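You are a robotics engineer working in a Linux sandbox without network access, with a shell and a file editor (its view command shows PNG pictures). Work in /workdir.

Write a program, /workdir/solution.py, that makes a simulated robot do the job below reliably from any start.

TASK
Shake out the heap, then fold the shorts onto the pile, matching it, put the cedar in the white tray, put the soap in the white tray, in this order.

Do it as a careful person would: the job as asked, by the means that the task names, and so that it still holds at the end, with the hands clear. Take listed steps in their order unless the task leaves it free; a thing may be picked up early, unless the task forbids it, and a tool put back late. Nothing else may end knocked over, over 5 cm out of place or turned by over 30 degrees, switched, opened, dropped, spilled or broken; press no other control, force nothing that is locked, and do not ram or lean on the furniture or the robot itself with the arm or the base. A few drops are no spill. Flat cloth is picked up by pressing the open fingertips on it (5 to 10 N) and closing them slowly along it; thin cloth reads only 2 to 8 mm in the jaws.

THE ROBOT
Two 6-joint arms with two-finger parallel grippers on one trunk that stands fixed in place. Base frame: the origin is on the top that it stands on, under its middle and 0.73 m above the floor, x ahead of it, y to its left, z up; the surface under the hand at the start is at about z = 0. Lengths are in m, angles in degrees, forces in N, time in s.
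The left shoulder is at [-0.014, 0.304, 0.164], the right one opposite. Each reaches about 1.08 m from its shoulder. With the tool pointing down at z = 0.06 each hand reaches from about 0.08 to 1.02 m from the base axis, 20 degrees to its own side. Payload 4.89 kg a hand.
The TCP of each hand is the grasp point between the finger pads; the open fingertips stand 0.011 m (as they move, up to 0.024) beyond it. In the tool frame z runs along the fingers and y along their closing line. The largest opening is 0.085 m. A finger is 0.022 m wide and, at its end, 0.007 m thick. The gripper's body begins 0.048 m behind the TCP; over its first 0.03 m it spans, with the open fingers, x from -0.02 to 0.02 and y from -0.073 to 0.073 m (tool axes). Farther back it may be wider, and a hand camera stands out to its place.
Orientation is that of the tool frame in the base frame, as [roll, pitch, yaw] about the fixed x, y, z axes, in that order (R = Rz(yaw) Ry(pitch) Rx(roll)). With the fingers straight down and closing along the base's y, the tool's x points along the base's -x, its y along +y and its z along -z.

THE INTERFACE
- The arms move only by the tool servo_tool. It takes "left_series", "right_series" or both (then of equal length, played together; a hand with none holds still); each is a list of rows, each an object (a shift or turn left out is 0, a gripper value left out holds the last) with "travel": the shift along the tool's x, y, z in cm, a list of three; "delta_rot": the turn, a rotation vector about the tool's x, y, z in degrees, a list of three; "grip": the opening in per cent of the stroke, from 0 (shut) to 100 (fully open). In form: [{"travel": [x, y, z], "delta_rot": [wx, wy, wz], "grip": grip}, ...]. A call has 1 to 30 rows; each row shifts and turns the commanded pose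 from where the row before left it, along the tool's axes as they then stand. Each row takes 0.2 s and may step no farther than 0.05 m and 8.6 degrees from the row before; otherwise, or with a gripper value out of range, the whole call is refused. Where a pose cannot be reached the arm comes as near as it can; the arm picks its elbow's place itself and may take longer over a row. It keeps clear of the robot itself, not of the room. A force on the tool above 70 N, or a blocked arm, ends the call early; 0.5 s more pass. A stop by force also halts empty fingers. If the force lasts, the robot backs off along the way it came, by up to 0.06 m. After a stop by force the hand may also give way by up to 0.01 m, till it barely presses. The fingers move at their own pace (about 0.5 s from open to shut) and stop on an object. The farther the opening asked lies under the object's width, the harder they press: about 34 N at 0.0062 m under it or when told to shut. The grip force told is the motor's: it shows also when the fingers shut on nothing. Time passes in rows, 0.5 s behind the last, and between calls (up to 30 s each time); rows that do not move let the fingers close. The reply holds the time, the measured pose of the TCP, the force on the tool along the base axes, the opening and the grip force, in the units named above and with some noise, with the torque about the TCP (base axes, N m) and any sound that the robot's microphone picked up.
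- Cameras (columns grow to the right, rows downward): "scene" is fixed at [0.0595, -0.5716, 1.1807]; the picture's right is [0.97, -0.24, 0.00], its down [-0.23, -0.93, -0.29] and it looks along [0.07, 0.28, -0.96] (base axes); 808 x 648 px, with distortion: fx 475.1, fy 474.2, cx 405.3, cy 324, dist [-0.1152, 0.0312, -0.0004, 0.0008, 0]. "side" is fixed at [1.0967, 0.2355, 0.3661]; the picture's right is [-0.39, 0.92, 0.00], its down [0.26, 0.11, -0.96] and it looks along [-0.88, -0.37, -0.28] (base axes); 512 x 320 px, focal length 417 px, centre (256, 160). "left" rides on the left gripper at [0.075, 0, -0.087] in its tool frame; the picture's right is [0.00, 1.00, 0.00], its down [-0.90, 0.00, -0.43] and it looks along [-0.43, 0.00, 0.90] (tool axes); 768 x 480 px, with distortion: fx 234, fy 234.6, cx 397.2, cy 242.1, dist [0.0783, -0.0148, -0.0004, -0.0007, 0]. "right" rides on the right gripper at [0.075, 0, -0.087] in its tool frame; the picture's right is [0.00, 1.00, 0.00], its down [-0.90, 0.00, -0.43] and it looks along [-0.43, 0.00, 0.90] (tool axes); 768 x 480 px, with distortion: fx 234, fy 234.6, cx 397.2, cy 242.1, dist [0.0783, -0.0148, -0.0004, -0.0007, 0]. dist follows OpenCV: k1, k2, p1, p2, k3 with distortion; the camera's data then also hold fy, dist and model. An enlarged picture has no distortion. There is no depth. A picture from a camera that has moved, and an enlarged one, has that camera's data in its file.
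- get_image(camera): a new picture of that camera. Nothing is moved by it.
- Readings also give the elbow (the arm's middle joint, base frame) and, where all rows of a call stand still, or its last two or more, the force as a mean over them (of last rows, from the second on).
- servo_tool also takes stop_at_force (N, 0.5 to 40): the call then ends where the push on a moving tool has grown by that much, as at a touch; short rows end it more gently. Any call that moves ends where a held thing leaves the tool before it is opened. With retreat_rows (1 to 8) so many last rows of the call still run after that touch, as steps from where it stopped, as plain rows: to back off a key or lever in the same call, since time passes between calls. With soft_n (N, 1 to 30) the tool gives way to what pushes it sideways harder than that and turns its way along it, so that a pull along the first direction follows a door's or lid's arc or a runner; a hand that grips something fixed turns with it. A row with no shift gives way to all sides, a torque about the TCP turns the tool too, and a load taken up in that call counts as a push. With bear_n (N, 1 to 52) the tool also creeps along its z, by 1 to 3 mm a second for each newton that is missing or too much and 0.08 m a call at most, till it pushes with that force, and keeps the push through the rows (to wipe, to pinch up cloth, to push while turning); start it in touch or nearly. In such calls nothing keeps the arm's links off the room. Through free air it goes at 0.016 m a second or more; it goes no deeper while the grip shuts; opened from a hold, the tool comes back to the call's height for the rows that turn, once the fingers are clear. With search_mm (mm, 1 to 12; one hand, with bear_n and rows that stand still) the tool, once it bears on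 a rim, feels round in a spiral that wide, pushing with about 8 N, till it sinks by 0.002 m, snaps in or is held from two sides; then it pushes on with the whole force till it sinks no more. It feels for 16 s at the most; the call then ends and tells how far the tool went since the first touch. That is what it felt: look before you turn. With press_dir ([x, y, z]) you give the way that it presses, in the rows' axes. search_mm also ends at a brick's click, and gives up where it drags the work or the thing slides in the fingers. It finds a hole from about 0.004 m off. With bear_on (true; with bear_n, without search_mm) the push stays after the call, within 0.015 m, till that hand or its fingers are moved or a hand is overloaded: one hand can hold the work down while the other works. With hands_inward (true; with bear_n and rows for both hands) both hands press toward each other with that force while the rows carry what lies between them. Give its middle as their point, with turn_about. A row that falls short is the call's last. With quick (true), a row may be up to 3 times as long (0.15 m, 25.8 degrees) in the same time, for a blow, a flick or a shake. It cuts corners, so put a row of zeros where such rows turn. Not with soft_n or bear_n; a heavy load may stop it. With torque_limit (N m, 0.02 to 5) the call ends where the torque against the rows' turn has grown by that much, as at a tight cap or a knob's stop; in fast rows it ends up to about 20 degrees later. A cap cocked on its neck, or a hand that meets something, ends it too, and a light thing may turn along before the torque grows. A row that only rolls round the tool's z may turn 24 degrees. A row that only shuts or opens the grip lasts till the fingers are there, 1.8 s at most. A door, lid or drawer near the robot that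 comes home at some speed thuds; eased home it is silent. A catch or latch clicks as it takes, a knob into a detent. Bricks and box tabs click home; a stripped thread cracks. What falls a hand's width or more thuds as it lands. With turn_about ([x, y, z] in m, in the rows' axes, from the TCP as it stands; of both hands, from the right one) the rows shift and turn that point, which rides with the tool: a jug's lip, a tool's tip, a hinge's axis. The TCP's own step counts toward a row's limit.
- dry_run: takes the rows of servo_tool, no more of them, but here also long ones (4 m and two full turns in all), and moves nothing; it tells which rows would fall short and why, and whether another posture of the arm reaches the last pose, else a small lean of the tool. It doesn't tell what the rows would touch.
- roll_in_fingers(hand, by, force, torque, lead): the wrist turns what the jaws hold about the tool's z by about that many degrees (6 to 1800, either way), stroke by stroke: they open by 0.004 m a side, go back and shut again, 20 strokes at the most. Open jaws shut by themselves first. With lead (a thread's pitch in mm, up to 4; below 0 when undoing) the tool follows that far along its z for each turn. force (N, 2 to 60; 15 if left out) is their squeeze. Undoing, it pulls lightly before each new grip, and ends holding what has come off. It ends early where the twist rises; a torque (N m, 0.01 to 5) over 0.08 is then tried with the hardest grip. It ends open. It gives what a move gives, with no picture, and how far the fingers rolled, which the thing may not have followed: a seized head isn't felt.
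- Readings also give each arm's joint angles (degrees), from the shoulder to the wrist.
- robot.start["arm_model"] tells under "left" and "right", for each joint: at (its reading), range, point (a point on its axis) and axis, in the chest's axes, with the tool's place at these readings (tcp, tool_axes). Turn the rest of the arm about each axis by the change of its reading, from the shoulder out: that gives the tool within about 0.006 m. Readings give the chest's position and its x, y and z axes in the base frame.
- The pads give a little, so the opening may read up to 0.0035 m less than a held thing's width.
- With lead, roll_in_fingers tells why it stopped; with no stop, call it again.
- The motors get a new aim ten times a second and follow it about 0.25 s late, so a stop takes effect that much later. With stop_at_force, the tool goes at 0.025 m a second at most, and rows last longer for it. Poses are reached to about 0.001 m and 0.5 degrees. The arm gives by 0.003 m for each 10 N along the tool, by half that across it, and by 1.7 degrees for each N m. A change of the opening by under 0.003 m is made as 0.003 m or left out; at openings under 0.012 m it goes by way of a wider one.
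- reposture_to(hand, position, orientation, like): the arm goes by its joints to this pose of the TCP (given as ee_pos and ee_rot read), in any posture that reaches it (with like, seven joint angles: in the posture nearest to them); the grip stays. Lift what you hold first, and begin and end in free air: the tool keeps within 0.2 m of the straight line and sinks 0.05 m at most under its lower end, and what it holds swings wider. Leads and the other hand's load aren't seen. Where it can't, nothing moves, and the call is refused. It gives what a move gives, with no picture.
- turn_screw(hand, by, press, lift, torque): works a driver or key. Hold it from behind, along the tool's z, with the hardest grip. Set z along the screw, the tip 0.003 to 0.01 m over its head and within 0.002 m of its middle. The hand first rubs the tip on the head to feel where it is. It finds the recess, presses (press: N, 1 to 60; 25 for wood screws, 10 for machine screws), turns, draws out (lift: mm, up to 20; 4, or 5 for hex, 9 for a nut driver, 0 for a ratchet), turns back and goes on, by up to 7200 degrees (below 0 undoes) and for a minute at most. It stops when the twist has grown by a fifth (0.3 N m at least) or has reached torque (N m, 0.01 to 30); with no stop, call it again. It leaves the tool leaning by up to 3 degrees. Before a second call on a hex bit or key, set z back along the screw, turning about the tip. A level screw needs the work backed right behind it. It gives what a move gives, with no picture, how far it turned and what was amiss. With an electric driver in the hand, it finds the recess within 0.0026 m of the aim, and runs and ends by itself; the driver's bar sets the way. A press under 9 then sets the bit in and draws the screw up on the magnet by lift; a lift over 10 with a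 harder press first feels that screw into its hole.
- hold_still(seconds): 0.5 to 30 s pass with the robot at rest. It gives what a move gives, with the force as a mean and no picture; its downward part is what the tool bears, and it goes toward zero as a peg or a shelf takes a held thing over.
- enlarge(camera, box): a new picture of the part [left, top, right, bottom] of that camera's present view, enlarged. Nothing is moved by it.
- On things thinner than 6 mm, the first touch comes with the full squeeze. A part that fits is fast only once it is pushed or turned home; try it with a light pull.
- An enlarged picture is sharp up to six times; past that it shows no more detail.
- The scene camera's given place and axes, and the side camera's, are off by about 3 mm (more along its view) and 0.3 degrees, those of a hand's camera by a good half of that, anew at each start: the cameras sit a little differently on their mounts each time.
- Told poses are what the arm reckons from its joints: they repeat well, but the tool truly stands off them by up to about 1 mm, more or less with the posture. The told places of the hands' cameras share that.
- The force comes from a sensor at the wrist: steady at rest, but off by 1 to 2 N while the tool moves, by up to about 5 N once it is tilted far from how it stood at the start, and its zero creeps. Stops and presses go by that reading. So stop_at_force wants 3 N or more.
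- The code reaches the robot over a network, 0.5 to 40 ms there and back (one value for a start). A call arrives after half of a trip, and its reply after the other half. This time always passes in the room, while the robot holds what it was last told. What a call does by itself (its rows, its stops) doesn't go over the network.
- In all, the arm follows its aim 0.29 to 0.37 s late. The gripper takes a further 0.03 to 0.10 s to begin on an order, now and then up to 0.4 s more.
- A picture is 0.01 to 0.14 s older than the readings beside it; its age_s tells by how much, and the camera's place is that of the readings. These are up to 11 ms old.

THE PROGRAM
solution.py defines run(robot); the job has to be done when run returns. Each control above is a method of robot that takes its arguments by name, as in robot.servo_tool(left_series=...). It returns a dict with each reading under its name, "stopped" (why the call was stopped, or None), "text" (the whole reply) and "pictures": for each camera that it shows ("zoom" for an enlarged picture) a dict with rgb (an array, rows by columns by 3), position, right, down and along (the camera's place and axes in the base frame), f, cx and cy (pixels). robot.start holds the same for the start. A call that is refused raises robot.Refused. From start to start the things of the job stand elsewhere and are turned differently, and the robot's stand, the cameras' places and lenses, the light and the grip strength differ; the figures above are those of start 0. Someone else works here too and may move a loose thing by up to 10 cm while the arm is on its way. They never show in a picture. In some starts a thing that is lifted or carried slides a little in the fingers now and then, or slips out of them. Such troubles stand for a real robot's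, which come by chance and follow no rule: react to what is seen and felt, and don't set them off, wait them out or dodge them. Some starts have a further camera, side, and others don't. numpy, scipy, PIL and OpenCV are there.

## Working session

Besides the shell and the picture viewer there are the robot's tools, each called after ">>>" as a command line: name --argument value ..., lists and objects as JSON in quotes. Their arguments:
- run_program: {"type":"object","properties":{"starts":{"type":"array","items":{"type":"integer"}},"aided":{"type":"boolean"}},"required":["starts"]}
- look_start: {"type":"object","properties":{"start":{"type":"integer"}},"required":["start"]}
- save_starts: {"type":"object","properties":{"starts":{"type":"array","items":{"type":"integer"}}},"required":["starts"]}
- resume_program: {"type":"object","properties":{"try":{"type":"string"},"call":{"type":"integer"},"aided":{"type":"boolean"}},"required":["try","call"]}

Start 0 reads:
clock: 0.0
left_ee_pos: [0.4748, -0.005, 0.2901]
left_ee_rot: [180.0, 0.0, 180.0]
left_contact_force: [0.0, 0.0, 0.0]
left_ft_torque: [0.0, 0.0, 0.0]
left_width: 0.0853
left_finger_force: 0.0
left_joint angles: [32.7, 12.1, 0.0, 84.8, 97.0, 90.0, 32.6]
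left_elbow: [0.1308, 0.366, 0.5799]
right_ee_pos: [0.4528, -0.5019, 0.2762]
right_ee_rot: [-179.7, -0.1, -179.9]
right_contact_force: [0.0, 0.0, 0.0]
right_ft_torque: [0.0, 0.0, 0.0]
right_width: 0.0853
right_finger_force: 0.1
right_joint angles: [-31.1, -15.0, 0.0, 113.3, 98.4, 90.3, -31.2]
right_elbow: [-0.0301, -0.3571, 0.575]
chest position: [-0.0002, 0.0001, 0.164]
chest axes: [[1.0, 0.0, 0.0], [0.0, 1.0, 0.0], [0.0, 0.0, 1.0]]
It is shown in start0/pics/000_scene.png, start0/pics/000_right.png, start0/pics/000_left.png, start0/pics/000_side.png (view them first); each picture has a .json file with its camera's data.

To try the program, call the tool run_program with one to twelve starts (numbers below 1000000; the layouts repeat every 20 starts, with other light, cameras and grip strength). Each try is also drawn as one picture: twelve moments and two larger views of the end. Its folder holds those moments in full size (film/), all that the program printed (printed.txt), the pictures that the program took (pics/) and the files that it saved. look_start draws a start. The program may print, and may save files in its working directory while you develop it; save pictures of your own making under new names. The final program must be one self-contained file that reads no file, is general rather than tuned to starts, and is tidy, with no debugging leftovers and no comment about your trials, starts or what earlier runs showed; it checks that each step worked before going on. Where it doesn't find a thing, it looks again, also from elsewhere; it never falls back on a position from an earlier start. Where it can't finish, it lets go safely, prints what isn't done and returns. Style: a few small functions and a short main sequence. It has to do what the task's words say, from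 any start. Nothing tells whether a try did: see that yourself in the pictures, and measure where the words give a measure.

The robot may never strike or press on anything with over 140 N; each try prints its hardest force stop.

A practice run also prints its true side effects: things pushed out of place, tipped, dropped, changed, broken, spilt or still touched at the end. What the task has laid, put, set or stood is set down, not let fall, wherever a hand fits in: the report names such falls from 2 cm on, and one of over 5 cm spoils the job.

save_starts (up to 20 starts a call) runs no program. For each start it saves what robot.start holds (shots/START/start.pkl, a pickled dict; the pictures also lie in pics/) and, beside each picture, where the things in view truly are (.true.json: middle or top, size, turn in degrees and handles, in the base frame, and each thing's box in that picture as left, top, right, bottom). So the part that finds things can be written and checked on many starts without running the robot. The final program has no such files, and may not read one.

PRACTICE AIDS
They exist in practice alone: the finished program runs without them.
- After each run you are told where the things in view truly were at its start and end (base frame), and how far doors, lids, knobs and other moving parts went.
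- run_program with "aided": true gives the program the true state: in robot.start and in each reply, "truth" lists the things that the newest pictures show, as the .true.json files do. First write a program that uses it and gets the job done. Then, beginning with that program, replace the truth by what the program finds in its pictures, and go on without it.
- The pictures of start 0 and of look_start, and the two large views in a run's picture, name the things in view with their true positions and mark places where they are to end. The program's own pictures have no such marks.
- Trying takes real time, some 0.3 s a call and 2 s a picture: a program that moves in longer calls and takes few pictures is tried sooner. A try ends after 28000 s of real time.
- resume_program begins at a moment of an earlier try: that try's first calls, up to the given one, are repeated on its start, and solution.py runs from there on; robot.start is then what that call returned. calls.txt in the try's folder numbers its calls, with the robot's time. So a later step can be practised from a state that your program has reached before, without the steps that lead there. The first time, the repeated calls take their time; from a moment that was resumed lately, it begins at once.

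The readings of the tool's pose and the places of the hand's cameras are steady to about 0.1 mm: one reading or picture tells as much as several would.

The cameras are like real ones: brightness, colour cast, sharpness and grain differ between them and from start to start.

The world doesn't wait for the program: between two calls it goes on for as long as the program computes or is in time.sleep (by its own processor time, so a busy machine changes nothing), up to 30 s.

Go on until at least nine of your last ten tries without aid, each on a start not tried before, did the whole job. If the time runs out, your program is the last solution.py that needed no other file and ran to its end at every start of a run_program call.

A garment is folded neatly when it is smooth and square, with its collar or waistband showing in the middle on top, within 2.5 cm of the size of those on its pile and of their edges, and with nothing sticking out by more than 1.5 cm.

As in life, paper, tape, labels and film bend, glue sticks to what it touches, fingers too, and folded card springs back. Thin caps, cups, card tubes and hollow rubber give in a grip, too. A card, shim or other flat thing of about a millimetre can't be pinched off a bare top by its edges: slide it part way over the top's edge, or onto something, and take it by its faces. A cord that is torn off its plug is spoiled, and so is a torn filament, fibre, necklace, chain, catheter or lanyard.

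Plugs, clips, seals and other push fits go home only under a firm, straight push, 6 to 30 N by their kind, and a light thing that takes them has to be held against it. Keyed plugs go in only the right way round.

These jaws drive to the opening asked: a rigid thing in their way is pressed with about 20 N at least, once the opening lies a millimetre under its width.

```bash
cd /workdir; ls -laR . | head -60; for f in start0/pics/*.json; do echo $f; cat $f; echo; done; nproc; free -g; python3 -c "import numpy, scipy, cv2, PIL; print(numpy.__version__, scipy.__version__, cv2.__version__, PIL.__version__)"; python3 --version
```

```text
.:
total 16
drwxr-xr-x  4 agent agent 4096 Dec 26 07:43 .
drwxr-xr-x 22 root  root  4096 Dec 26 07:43 ..
drwxr-xr-x  2 agent agent 4096 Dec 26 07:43 pics
drwxr-xr-x  3 agent agent 4096 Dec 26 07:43 start0

./pics:
total 8
drwxr-xr-x 2 agent agent 4096 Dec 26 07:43 .
drwxr-xr-x 4 agent agent 4096 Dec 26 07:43 ..

./start0:
total 12
drwxr-xr-x 3 agent agent 4096 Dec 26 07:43 .
drwxr-xr-x 4 agent agent 4096 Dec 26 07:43 ..
drwxr-xr-x 2 agent agent 4096 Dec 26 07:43 pics

./start0/pics:
total 1988
drwxr-xr-x 2 agent agent   4096 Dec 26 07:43 .
drwxr-xr-x 3 agent agent   4096 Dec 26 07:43 ..
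-rw-r--r-- 1 agent agent    278 Jan  1  1970 000_left.json
-rw-r--r-- 1 agent agent 478782 Jan  1  1970 000_left.png
-rw-r--r-- 1 agent agent    276 Jan  1  1970 000_right.json
-rw-r--r-- 1 agent agent 492748 Jan  1  1970 000_right.png
-rw-r--r-- 1 agent agent    278 Jan  1  1970 000_scene.json
-rw-r--r-- 1 agent agent 797919 Jan  1  1970 000_scene.png
-rw-r--r-- 1 agent agent    198 Jan  1  1970 000_side.json
-rw-r--r-- 1 agent agent 236750 Jan  1  1970 000_side.png
start0/pics/000_left.json
{"position": [0.3989, -0.0047, 0.3765], "right": [0.0003, 1.0, -0.0003], "down": [0.9023, -0.0002, 0.4312], "along": [0.4312, -0.0004, -0.9023], "f": 234.0, "cx": 397.2, "cy": 242.1, "fy": 234.6, "dist": [0.0783, -0.0148, -0.0004, -0.0007, 0], "model": "radial", "age_s": 0.093}
start0/pics/000_right.json
{"position": [0.3782, -0.5015, 0.363], "right": [-0.0021, 1.0, -0.0043], "down": [0.9032, 0.0037, 0.4291], "along": [0.4291, -0.003, -0.9032], "f": 234.0, "cx": 397.2, "cy": 242.1, "fy": 234.6, "dist": [0.0783, -0.0148, -0.0004, -0.0007, 0], "model": "radial", "age_s": 0.095}
start0/pics/000_scene.json
{"position": [0.0595, -0.5716, 1.1807], "right": [0.9718, -0.2357, 0.0], "down": [-0.2255, -0.9295, -0.2919], "along": [0.0688, 0.2837, -0.9564], "f": 475.1, "cx": 405.3, "cy": 324.0, "fy": 474.2, "dist": [-0.1152, 0.0312, -0.0004, 0.0008, 0], "model": "radial", "age_s": 0.096}
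start0/pics/000_side.json
{"position": [1.0967, 0.2355, 0.3661], "right": [-0.3892, 0.9211, 0.0], "down": [0.2574, 0.1088, -0.9602], "along": [-0.8844, -0.3737, -0.2794], "f": 416.8, "cx": 256.0, "cy": 160.0, "age_s": 0.087}
2
               total        used        free      shared  buff/cache   available
Mem:               3           0           3           0           0           3
Swap:              0           0           0
2.3.5 1.16.1 4.12.0 12.3.0
Python 3.13.15
```

View /workdir/start0/pics/000_scene.png

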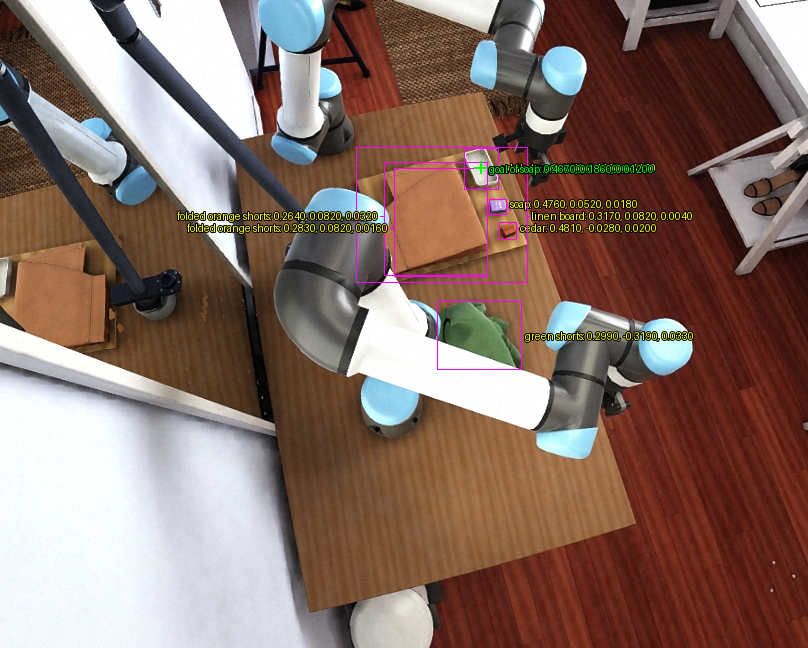

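View /workdir/start0/pics/000_right.png

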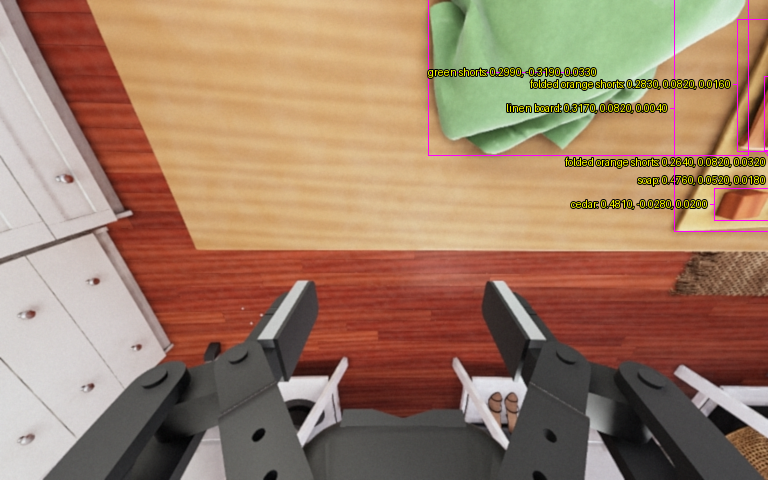

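View /workdir/start0/pics/000_left.png

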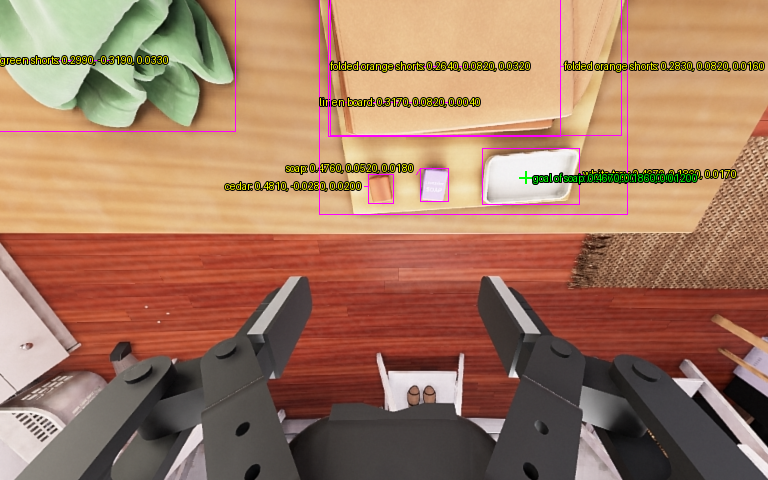

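View /workdir/start0/pics/000_side.png

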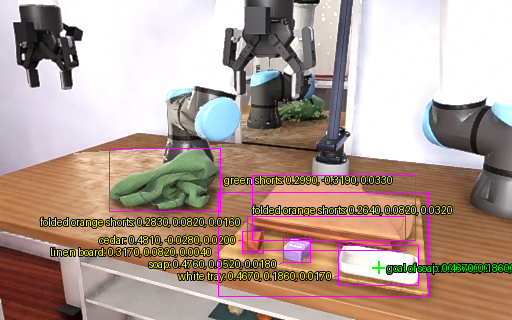

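>>> save_starts --starts '[0,1,2,3,4,5,6,7,8,9,10,11,12,13,14,15,16,17,18,19]'

```text
shots/0: start.pkl, pics/000_scene.true.json, pics/000_right.true.json, pics/000_left.true.json, pics/000_side.true.json
shots/1: start.pkl, pics/000_scene.true.json, pics/000_right.true.json, pics/000_left.true.json, pics/000_side.true.json
shots/2: start.pkl, pics/000_scene.true.json, pics/000_right.true.json, pics/000_left.true.json, pics/000_side.true.json
shots/3: start.pkl, pics/000_scene.true.json, pics/000_right.true.json, pics/000_left.true.json, pics/000_side.true.json
shots/4: start.pkl, pics/000_scene.true.json, pics/000_right.true.json, pics/000_left.true.json, pics/000_side.true.json
shots/5: start.pkl, pics/000_scene.true.json, pics/000_right.true.json, pics/000_left.true.json, pics/000_side.true.json
shots/6: start.pkl, pics/000_scene.true.json, pics/000_right.true.json, pics/000_left.true.json, pics/000_side.true.json
shots/7: start.pkl, pics/000_scene.true.json, pics/000_right.true.json, pics/000_left.true.json, pics/000_side.true.json
shots/8: start.pkl, pics/000_scene.true.json, pics/000_right.true.json, pics/000_left.true.json, pics/000_side.true.json
shots/9: start.pkl, pics/000_scene.true.json, pics/000_right.true.json, pics/000_left.true.json, pics/000_side.true.json
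shots/10: start.pkl, pics/000_scene.true.json, pics/000_right.true.json, pics/000_left.true.json, pics/000_side.true.json
shots/11: start.pkl, pics/000_scene.true.json, pics/000_right.true.json, pics/000_left.true.json, pics/000_side.true.json
shots/12: start.pkl, pics/000_scene.true.json, pics/000_right.true.json, pics/000_left.true.json, pics/000_side.true.json
shots/13: start.pkl, pics/000_scene.true.json, pics/000_right.true.json, pics/000_left.true.json, pics/000_side.true.json
shots/14: start.pkl, pics/000_scene.true.json, pics/000_right.true.json, pics/000_left.true.json, pics/000_side.true.json
shots/15: start.pkl, pics/000_scene.true.json, pics/000_right.true.json, pics/000_left.true.json, pics/000_side.true.json
shots/16: start.pkl, pics/000_scene.true.json, pics/000_right.true.json, pics/000_left.true.json, pics/000_side.true.json
shots/17: start.pkl, pics/000_scene.true.json, pics/000_right.true.json, pics/000_left.true.json, pics/000_side.true.json
shots/18: start.pkl, pics/000_scene.true.json, pics/000_right.true.json, pics/000_left.true.json, pics/000_side.true.json
shots/19: start.pkl, pics/000_scene.true.json, pics/000_right.true.json, pics/000_left.true.json, pics/000_side.true.json
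```

```bash
cd /workdir; ls -R shots/0; cat shots/0/pics/000_scene.true.json; echo; python3 -c "
import pickle, pprint
s=pickle.load(open('shots/0/start.pkl','rb'))
for k,v in s.items():
    if k=='pictures':
        for c,p in v.items(): print(c,{a:(b if a!='rgb' else b.shape) for a,b in p.items()})
    else: print(k,v)
"
```

```text
shots/0:
pics
start.pkl

shots/0/pics:
000_left.json
000_left.png
000_left.true.json
000_right.json
000_right.png
000_right.true.json
000_scene.json
000_scene.png
000_scene.true.json
000_side.json
000_side.png
000_side.true.json
{"time_s": 0.0, "things": [{"name": "green shorts", "centre": [0.299, -0.319, 0.033], "corners": [[0.354, -0.214, 0.001], [0.206, -0.245, 0.034], [0.261, -0.468, 0.002], [0.38, -0.443, 0.003]], "top_z": 0.115, "own_corners": [[0.253, -0.309, 0.001], [0.262, -0.438, 0.001], [0.367, -0.437, 0.006], [0.392, -0.289, 0.002]], "lies_open": 0.18, "neck": [0.319, -0.395, 0.001], "box": [437, 301, 521, 369]}, {"name": "cedar", "centre": [0.481, -0.028, 0.02], "size": [0.03, 0.036, 0.024], "yaw": 100.0, "tilt": 0, "foot_top_z": [0.008, 0.032], "box": [499, 222, 516, 239]}, {"name": "cedar dish", "top": [0.467, 0.186, 0.012], "size": [0.114, 0.062], "yaw": 94.0}, {"name": "soap", "centre": [0.476, 0.052, 0.018], "size": [0.034, 0.044, 0.02], "yaw": 85.0, "tilt": 0, "foot_top_z": [0.008, 0.028], "box": [489, 199, 506, 214]}, {"name": "white tray", "centre": [0.467, 0.186, 0.017], "size": [0.12, 0.068, 0.018], "yaw": 94.0, "tilt": 0, "foot_top_z": [0.008, 0.026], "box": [464, 148, 498, 189]}, {"name": "linen board", "centre": [0.317, 0.082, 0.004], "size": [0.34, 0.4, 0.008], "yaw": 94.0, "tilt": 0, "foot_top_z": [0.0, 0.008], "box": [356, 147, 527, 282]}, {"name": "folded orange shorts", "centre": [0.264, 0.082, 0.032], "size":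 [0.317, 0.278, 0.016], "yaw": 95.0, "tilt": 0, "foot_top_z": [0.024, 0.04], "box": [384, 162, 487, 275]}, {"name": "folded orange shorts", "centre": [0.283, 0.082, 0.016], "size": [0.317, 0.278, 0.016], "yaw": 92.0, "tilt": 0, "foot_top_z": [0.005, 0.026], "box": [394, 168, 487, 276]}]}
stopped None
text clock: 0.0
left_ee_pos: [0.4748, -0.005, 0.2901]
left_ee_rot: [180.0, 0.0, 180.0]
left_contact_force: [0.0, 0.0, 0.0]
left_ft_torque: [0.0, 0.0, 0.0]
left_width: 0.0853
left_finger_force: 0.0
left_joint angles: [32.7, 12.1, 0.0, 84.8, 97.0, 90.0, 32.6]
left_elbow: [0.1308, 0.366, 0.5799]
right_ee_pos: [0.4528, -0.5019, 0.2762]
right_ee_rot: [-179.7, -0.1, -179.9]
right_contact_force: [0.0, 0.0, 0.0]
right_ft_torque: [0.0, 0.0, 0.0]
right_width: 0.0853
right_finger_force: 0.1
right_joint angles: [-31.1, -15.0, 0.0, 113.3, 98.4, 90.3, -31.2]
right_elbow: [-0.0301, -0.3571, 0.575]
chest position: [-0.0002, 0.0001, 0.164]
chest axes: [[1.0, 0.0, 0.0], [0.0, 1.0, 0.0], [0.0, 0.0, 1.0]]
clock 0.0
left_ee_pos [0.4748, -0.005, 0.2901]
left_ee_rot [180.0, 0.0, 180.0]
left_contact_force [0.0, 0.0, 0.0]
left_ft_torque [0.0, 0.0, 0.0]
left_width 0.0853
left_finger_force 0.0
left_joint angles [32.7, 12.1, 0.0, 84.8, 97.0, 90.0, 32.6]
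left_elbow [0.1308, 0.366, 0.5799]
right_ee_pos [0.4528, -0.5019, 0.2762]
right_ee_rot [-179.7, -0.1, -179.9]
right_contact_force [0.0, 0.0, 0.0]
right_ft_torque [0.0, 0.0, 0.0]
right_width 0.0853
right_finger_force 0.1
right_joint angles [-31.1, -15.0, 0.0, 113.3, 98.4, 90.3, -31.2]
right_elbow [-0.0301, -0.3571, 0.575]
chest position [-0.0002, 0.0001, 0.164]
chest axes [[1.0, 0.0, 0.0], [0.0, 1.0, 0.0], [0.0, 0.0, 1.0]]
scene {'position': array([ 0.0595, -0.5716,  1.1807]), 'right': array([ 0.9718, -0.2357,  0.    ]), 'down': array([-0.2255, -0.9295, -0.2919]), 'along': array([ 0.0688,  0.2837, -0.9564]), 'f': 475.1, 'cx': 405.3, 'cy': 324.0, 'fy': 474.2, 'dist': array([-0.1152,  0.0312, -0.0004,  0.0008,  0.    ]), 'model': 'radial', 'age_s': 0.096, 'rgb': (648, 808, 3)}
right {'position': array([ 0.3782, -0.5015,  0.363 ]), 'right': array([-0.0021,  1.    , -0.0043]), 'down': array([0.9032, 0.0037, 0.4291]), 'along': array([ 0.4291, -0.003 , -0.9032]), 'f': 234.0, 'cx': 397.2, 'cy': 242.1, 'fy': 234.6, 'dist': array([ 0.0783, -0.0148, -0.0004, -0.0007,  0.    ]), 'model': 'radial', 'age_s': 0.095, 'rgb': (480, 768, 3)}
left {'position': array([ 0.3989, -0.0047,  0.3765]), 'right': array([ 3.e-04,  1.e+00, -3.e-04]), 'down': array([ 9.023e-01, -2.000e-04,  4.312e-01]), 'along': array([ 4.312e-01, -4.000e-04, -9.023e-01]), 'f': 234.0, 'cx': 397.2, 'cy': 242.1, 'fy': 234.6, 'dist': array([ 0.0783, -0.0148, -0.0004, -0.0007,  0.    ]), 'model': 'radial', 'age_s': 0.093, 'rgb': (480, 768, 3)}
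side {'position': array([1.0967, 0.2355, 0.3661]), 'right': array([-0.3892,  0.9211,  0.    ]), 'down': array([ 0.2574,  0.1088, -0.9602]), 'along': array([-0.8844, -0.3737, -0.2794]), 'f': 416.8, 'cx': 256.0, 'cy': 160.0, 'age_s': 0.087, 'rgb': (320, 512, 3)}
arm_model {'left': {'at': [32.66, 12.13, 0.0, 84.83, 97.01, 90.0, 32.65], 'range': [[-170.0, 170.0], [-95.0, 112.0], [0.0, 0.0], [2.0, 164.0], [-66.0, 273.0], [-170.0, 170.0], [-175.0, 175.0]], 'point': [[0.06, 0.42, 0.0], [-0.0145, 0.3038, 0.0], [-0.0145, 0.3038, 0.0], [0.1314, 0.3659, 0.4155], [0.459, 0.1559, 0.3681], [0.3904, 0.049, 0.3681], [0.4747, -0.005, 0.2682]], 'axis': [[0.0, 0.0, -1.0], [0.5397, 0.8419, 0.0], [0.0, 0.0, 0.0], [0.5397, 0.8419, 0.0], [-0.5397, -0.8419, 0.0], [0.8419, -0.5397, 0.0009], [-0.0007, 0.0005, 1.0]], 'slides': [False, False, False, False, False, False, False], 'tcp': [0.4748, -0.0051, 0.1261], 'tool_axes': [[-1.0, 0.0002, -0.0007], [0.0002, 1.0, -0.0005], [0.0007, -0.0005, -1.0]]}, 'right': {'at': [-31.11, -14.97, 0.0, 113.27, 98.37, 90.27, -31.25], 'range': [[-170.0, 170.0], [-95.0, 112.0], [0.0, 0.0], [2.0, 164.0], [-66.0, 273.0], [-170.0, 170.0], [-175.0, 175.0]], 'point': [[0.06, -0.42, 0.0], [0.1313, -0.3018, 0.0], [0.1313, -0.3018, 0.0], [-0.0304, -0.3573, 0.4106], [0.3017, -0.5577, 0.3541], [0.3674, -0.4489, 0.3541], [0.4528, -0.5011, 0.2542]], 'axis': [[0.0, 0.0, 1.0], [0.5166, 0.8562, 0.0], [0.0, 0.0, 0.0], [0.5166, 0.8562, 0.0], [-0.5166, -0.8562, 0.0], [-0.8562, 0.5166, -0.0013], [-0.0013, -0.0047, -1.0]], 'slides': [False, False, False, False, False, False, False], 'tcp': [0.4527, -0.5018, 0.1122], 'tool_axes': [[-1.0, -0.0025, 0.0013], [-0.0025, 1.0, -0.0047], [-0.0013, -0.0047, -1.0]]}}
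```

```bash
cd /workdir; mkdir -p dev; cat > dev/mont.py <<'E'
import pickle, numpy as np, cv2
ims=[]
for i in range(20):
    s=pickle.load(open(f'shots/{i}/start.pkl','rb'))
    p=s['pictures']
    print(i,list(p), p['scene']['position'], p['scene']['along'], p['scene']['rgb'].shape, s['left_ee_pos'], s['right_ee_pos'], s['chest position'])
    im=cv2.resize(p['scene']['rgb'][:,:,::-1],(606,486))
    cv2.putText(im,str(i),(5,30),0,1,(0,255,255),2)
    ims.append(im)
for k in range(4):
    a=ims[k*6:k*6+6]
    while len(a)<6: a.append(ims[0]*0)
    cv2.imwrite(f'dev/m{k}.jpg',np.vstack([np.hstack(a[:3]),np.hstack(a[3:])]))
E
python3 dev/mont.py
```

```text
0 ['scene', 'right', 'left', 'side'] [ 0.0595 -0.5716  1.1807] [ 0.0688  0.2837 -0.9564] (648, 808, 3) [0.4748, -0.005, 0.2901] [0.4528, -0.5019, 0.2762] [-0.0002, 0.0001, 0.164]
1 ['scene', 'right', 'left', 'side'] [ 0.1984 -0.3967  1.2416] [-0.0538  0.1356 -0.9893] (648, 808, 3) [0.5517, -0.0999, 0.2633] [0.5482, -0.5642, 0.3304] [0.0002, 0.0, 0.164]
2 ['scene', 'right', 'left', 'side'] [ 0.2122 -0.5704  1.1914] [-0.0771  0.2963 -0.952 ] (648, 808, 3) [0.5581, -0.0574, 0.3074] [0.4679, -0.5167, 0.3133] [0.0001, -0.0001, 0.1639]
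3 ['scene', 'right', 'left', 'side'] [ 0.1636 -0.346   1.2277] [-0.0378  0.1075 -0.9935] (648, 808, 3) [0.4747, -0.0055, 0.2921] [0.476, -0.6064, 0.3249] [-0.0, 0.0, 0.1639]
4 ['scene', 'right', 'left', 'side'] [-0.0983 -0.3682  1.2074] [ 0.2091  0.0768 -0.9749] (648, 808, 3) [0.3869, -0.0295, 0.3703] [0.3714, -0.4767, 0.349] [-0.0002, -0.0001, 0.1639]
5 ['scene', 'right', 'left', 'side'] [ 0.0974 -0.5744  1.1673] [ 0.0509  0.3279 -0.9434] (648, 808, 3) [0.561, -0.0027, 0.3083] [0.3943, -0.4521, 0.3109] [-0.0003, -0.0002, 0.1639]
6 ['scene', 'right', 'left', 'side'] [-0.034  -0.4801  1.2166] [ 0.1403  0.2008 -0.9695] (648, 808, 3) [0.4667, -0.0869, 0.2736] [0.4228, -0.4804, 0.3448] [0.0001, 0.0, 0.1639]
7 ['scene', 'right', 'left', 'side'] [-0.0573 -0.4267  1.1884] [ 0.1924  0.172  -0.9661] (648, 808, 3) [0.5602, -0.0259, 0.3059] [0.3861, -0.5607, 0.3225] [0.0001, 0.0001, 0.1639]
8 ['scene', 'right', 'left', 'side'] [-0.1482 -0.3962  1.1739] [ 0.2906  0.1017 -0.9514] (648, 808, 3) [0.4727, -0.0496, 0.2812] [0.3926, -0.4557, 0.2709] [-0.0001, 0.0002, 0.1638]
9 ['scene', 'right', 'left', 'side'] [ 0.2094 -0.5161  1.212 ] [-0.0763  0.2753 -0.9583] (648, 808, 3) [0.5609, -0.0163, 0.3031] [0.4101, -0.4985, 0.3148] [-0.0002, 0.0, 0.164]
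10 ['scene', 'right', 'left', 'side'] [ 0.0048 -0.2132  1.2545] [ 0.0854 -0.0021 -0.9963] (648, 808, 3) [0.3862, -0.0399, 0.3371] [0.4098, -0.4603, 0.3128] [0.0, 0.0001, 0.1641]
11 ['scene', 'right', 'left', 'side'] [ 0.0055 -0.6473  1.538 ] [ 0.1059  0.283  -0.9533] (648, 808, 3) [0.4725, -0.0479, 0.287] [0.5375, -0.5548, 0.3357] [0.0, -0.0001, 0.1641]
12 ['scene', 'right', 'left', 'side'] [ 0.0741 -0.2891  1.2699] [ 0.0515  0.0336 -0.9981] (648, 808, 3) [0.4717, -0.0557, 0.2718] [0.5081, -0.5233, 0.2716] [0.0002, 0.0001, 0.164]
13 ['scene', 'right', 'left', 'side'] [-0.1141 -0.4256  1.535 ] [ 0.1937  0.145  -0.9703] (648, 808, 3) [0.5611, -0.007, 0.3142] [0.4028, -0.5017, 0.3649] [-0.0001, -0.0001, 0.1641]
14 ['scene', 'right', 'left', 'side'] [ 0.4867 -0.4337  1.5444] [-0.2365  0.1745 -0.9558] (648, 808, 3) [0.3843, -0.0577, 0.3276] [0.414, -0.469, 0.2939] [0.0, 0.0, 0.1642]
15 ['scene', 'right', 'left', 'side'] [ 0.4447 -0.1036  1.2356] [-0.1434 -0.1637 -0.976 ] (648, 808, 3) [0.3843, -0.0561, 0.2999] [0.5261, -0.6148, 0.3092] [-0.0001, -0.0002, 0.1641]
16 ['scene', 'right', 'left', 'side'] [-0.1145 -0.2999  1.2031] [ 0.2493  0.0537 -0.9669] (648, 808, 3) [0.4725, -0.0478, 0.2843] [0.372, -0.5351, 0.326] [-0.0001, -0.0, 0.1639]
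17 ['scene', 'right', 'left', 'side'] [ 0.0302 -0.2605  1.2424] [ 0.1169  0.0297 -0.9927] (648, 808, 3) [0.4668, -0.0882, 0.3367] [0.4605, -0.5538, 0.2732] [-0.0, 0.0001, 0.164]
18 ['scene', 'right', 'left', 'side'] [-0.1191 -0.2168  1.2219] [ 0.2582 -0.0074 -0.9661] (648, 808, 3) [0.3854, -0.05, 0.3502] [0.3805, -0.5137, 0.335] [0.0, 0.0001, 0.1639]
19 ['scene', 'right', 'left', 'side'] [ 0.456  -0.5182  1.5669] [-0.2246  0.2152 -0.9504] (648, 808, 3) [0.3847, -0.0531, 0.3712] [0.5275, -0.5687, 0.2926] [-0.0, -0.0, 0.164]
```

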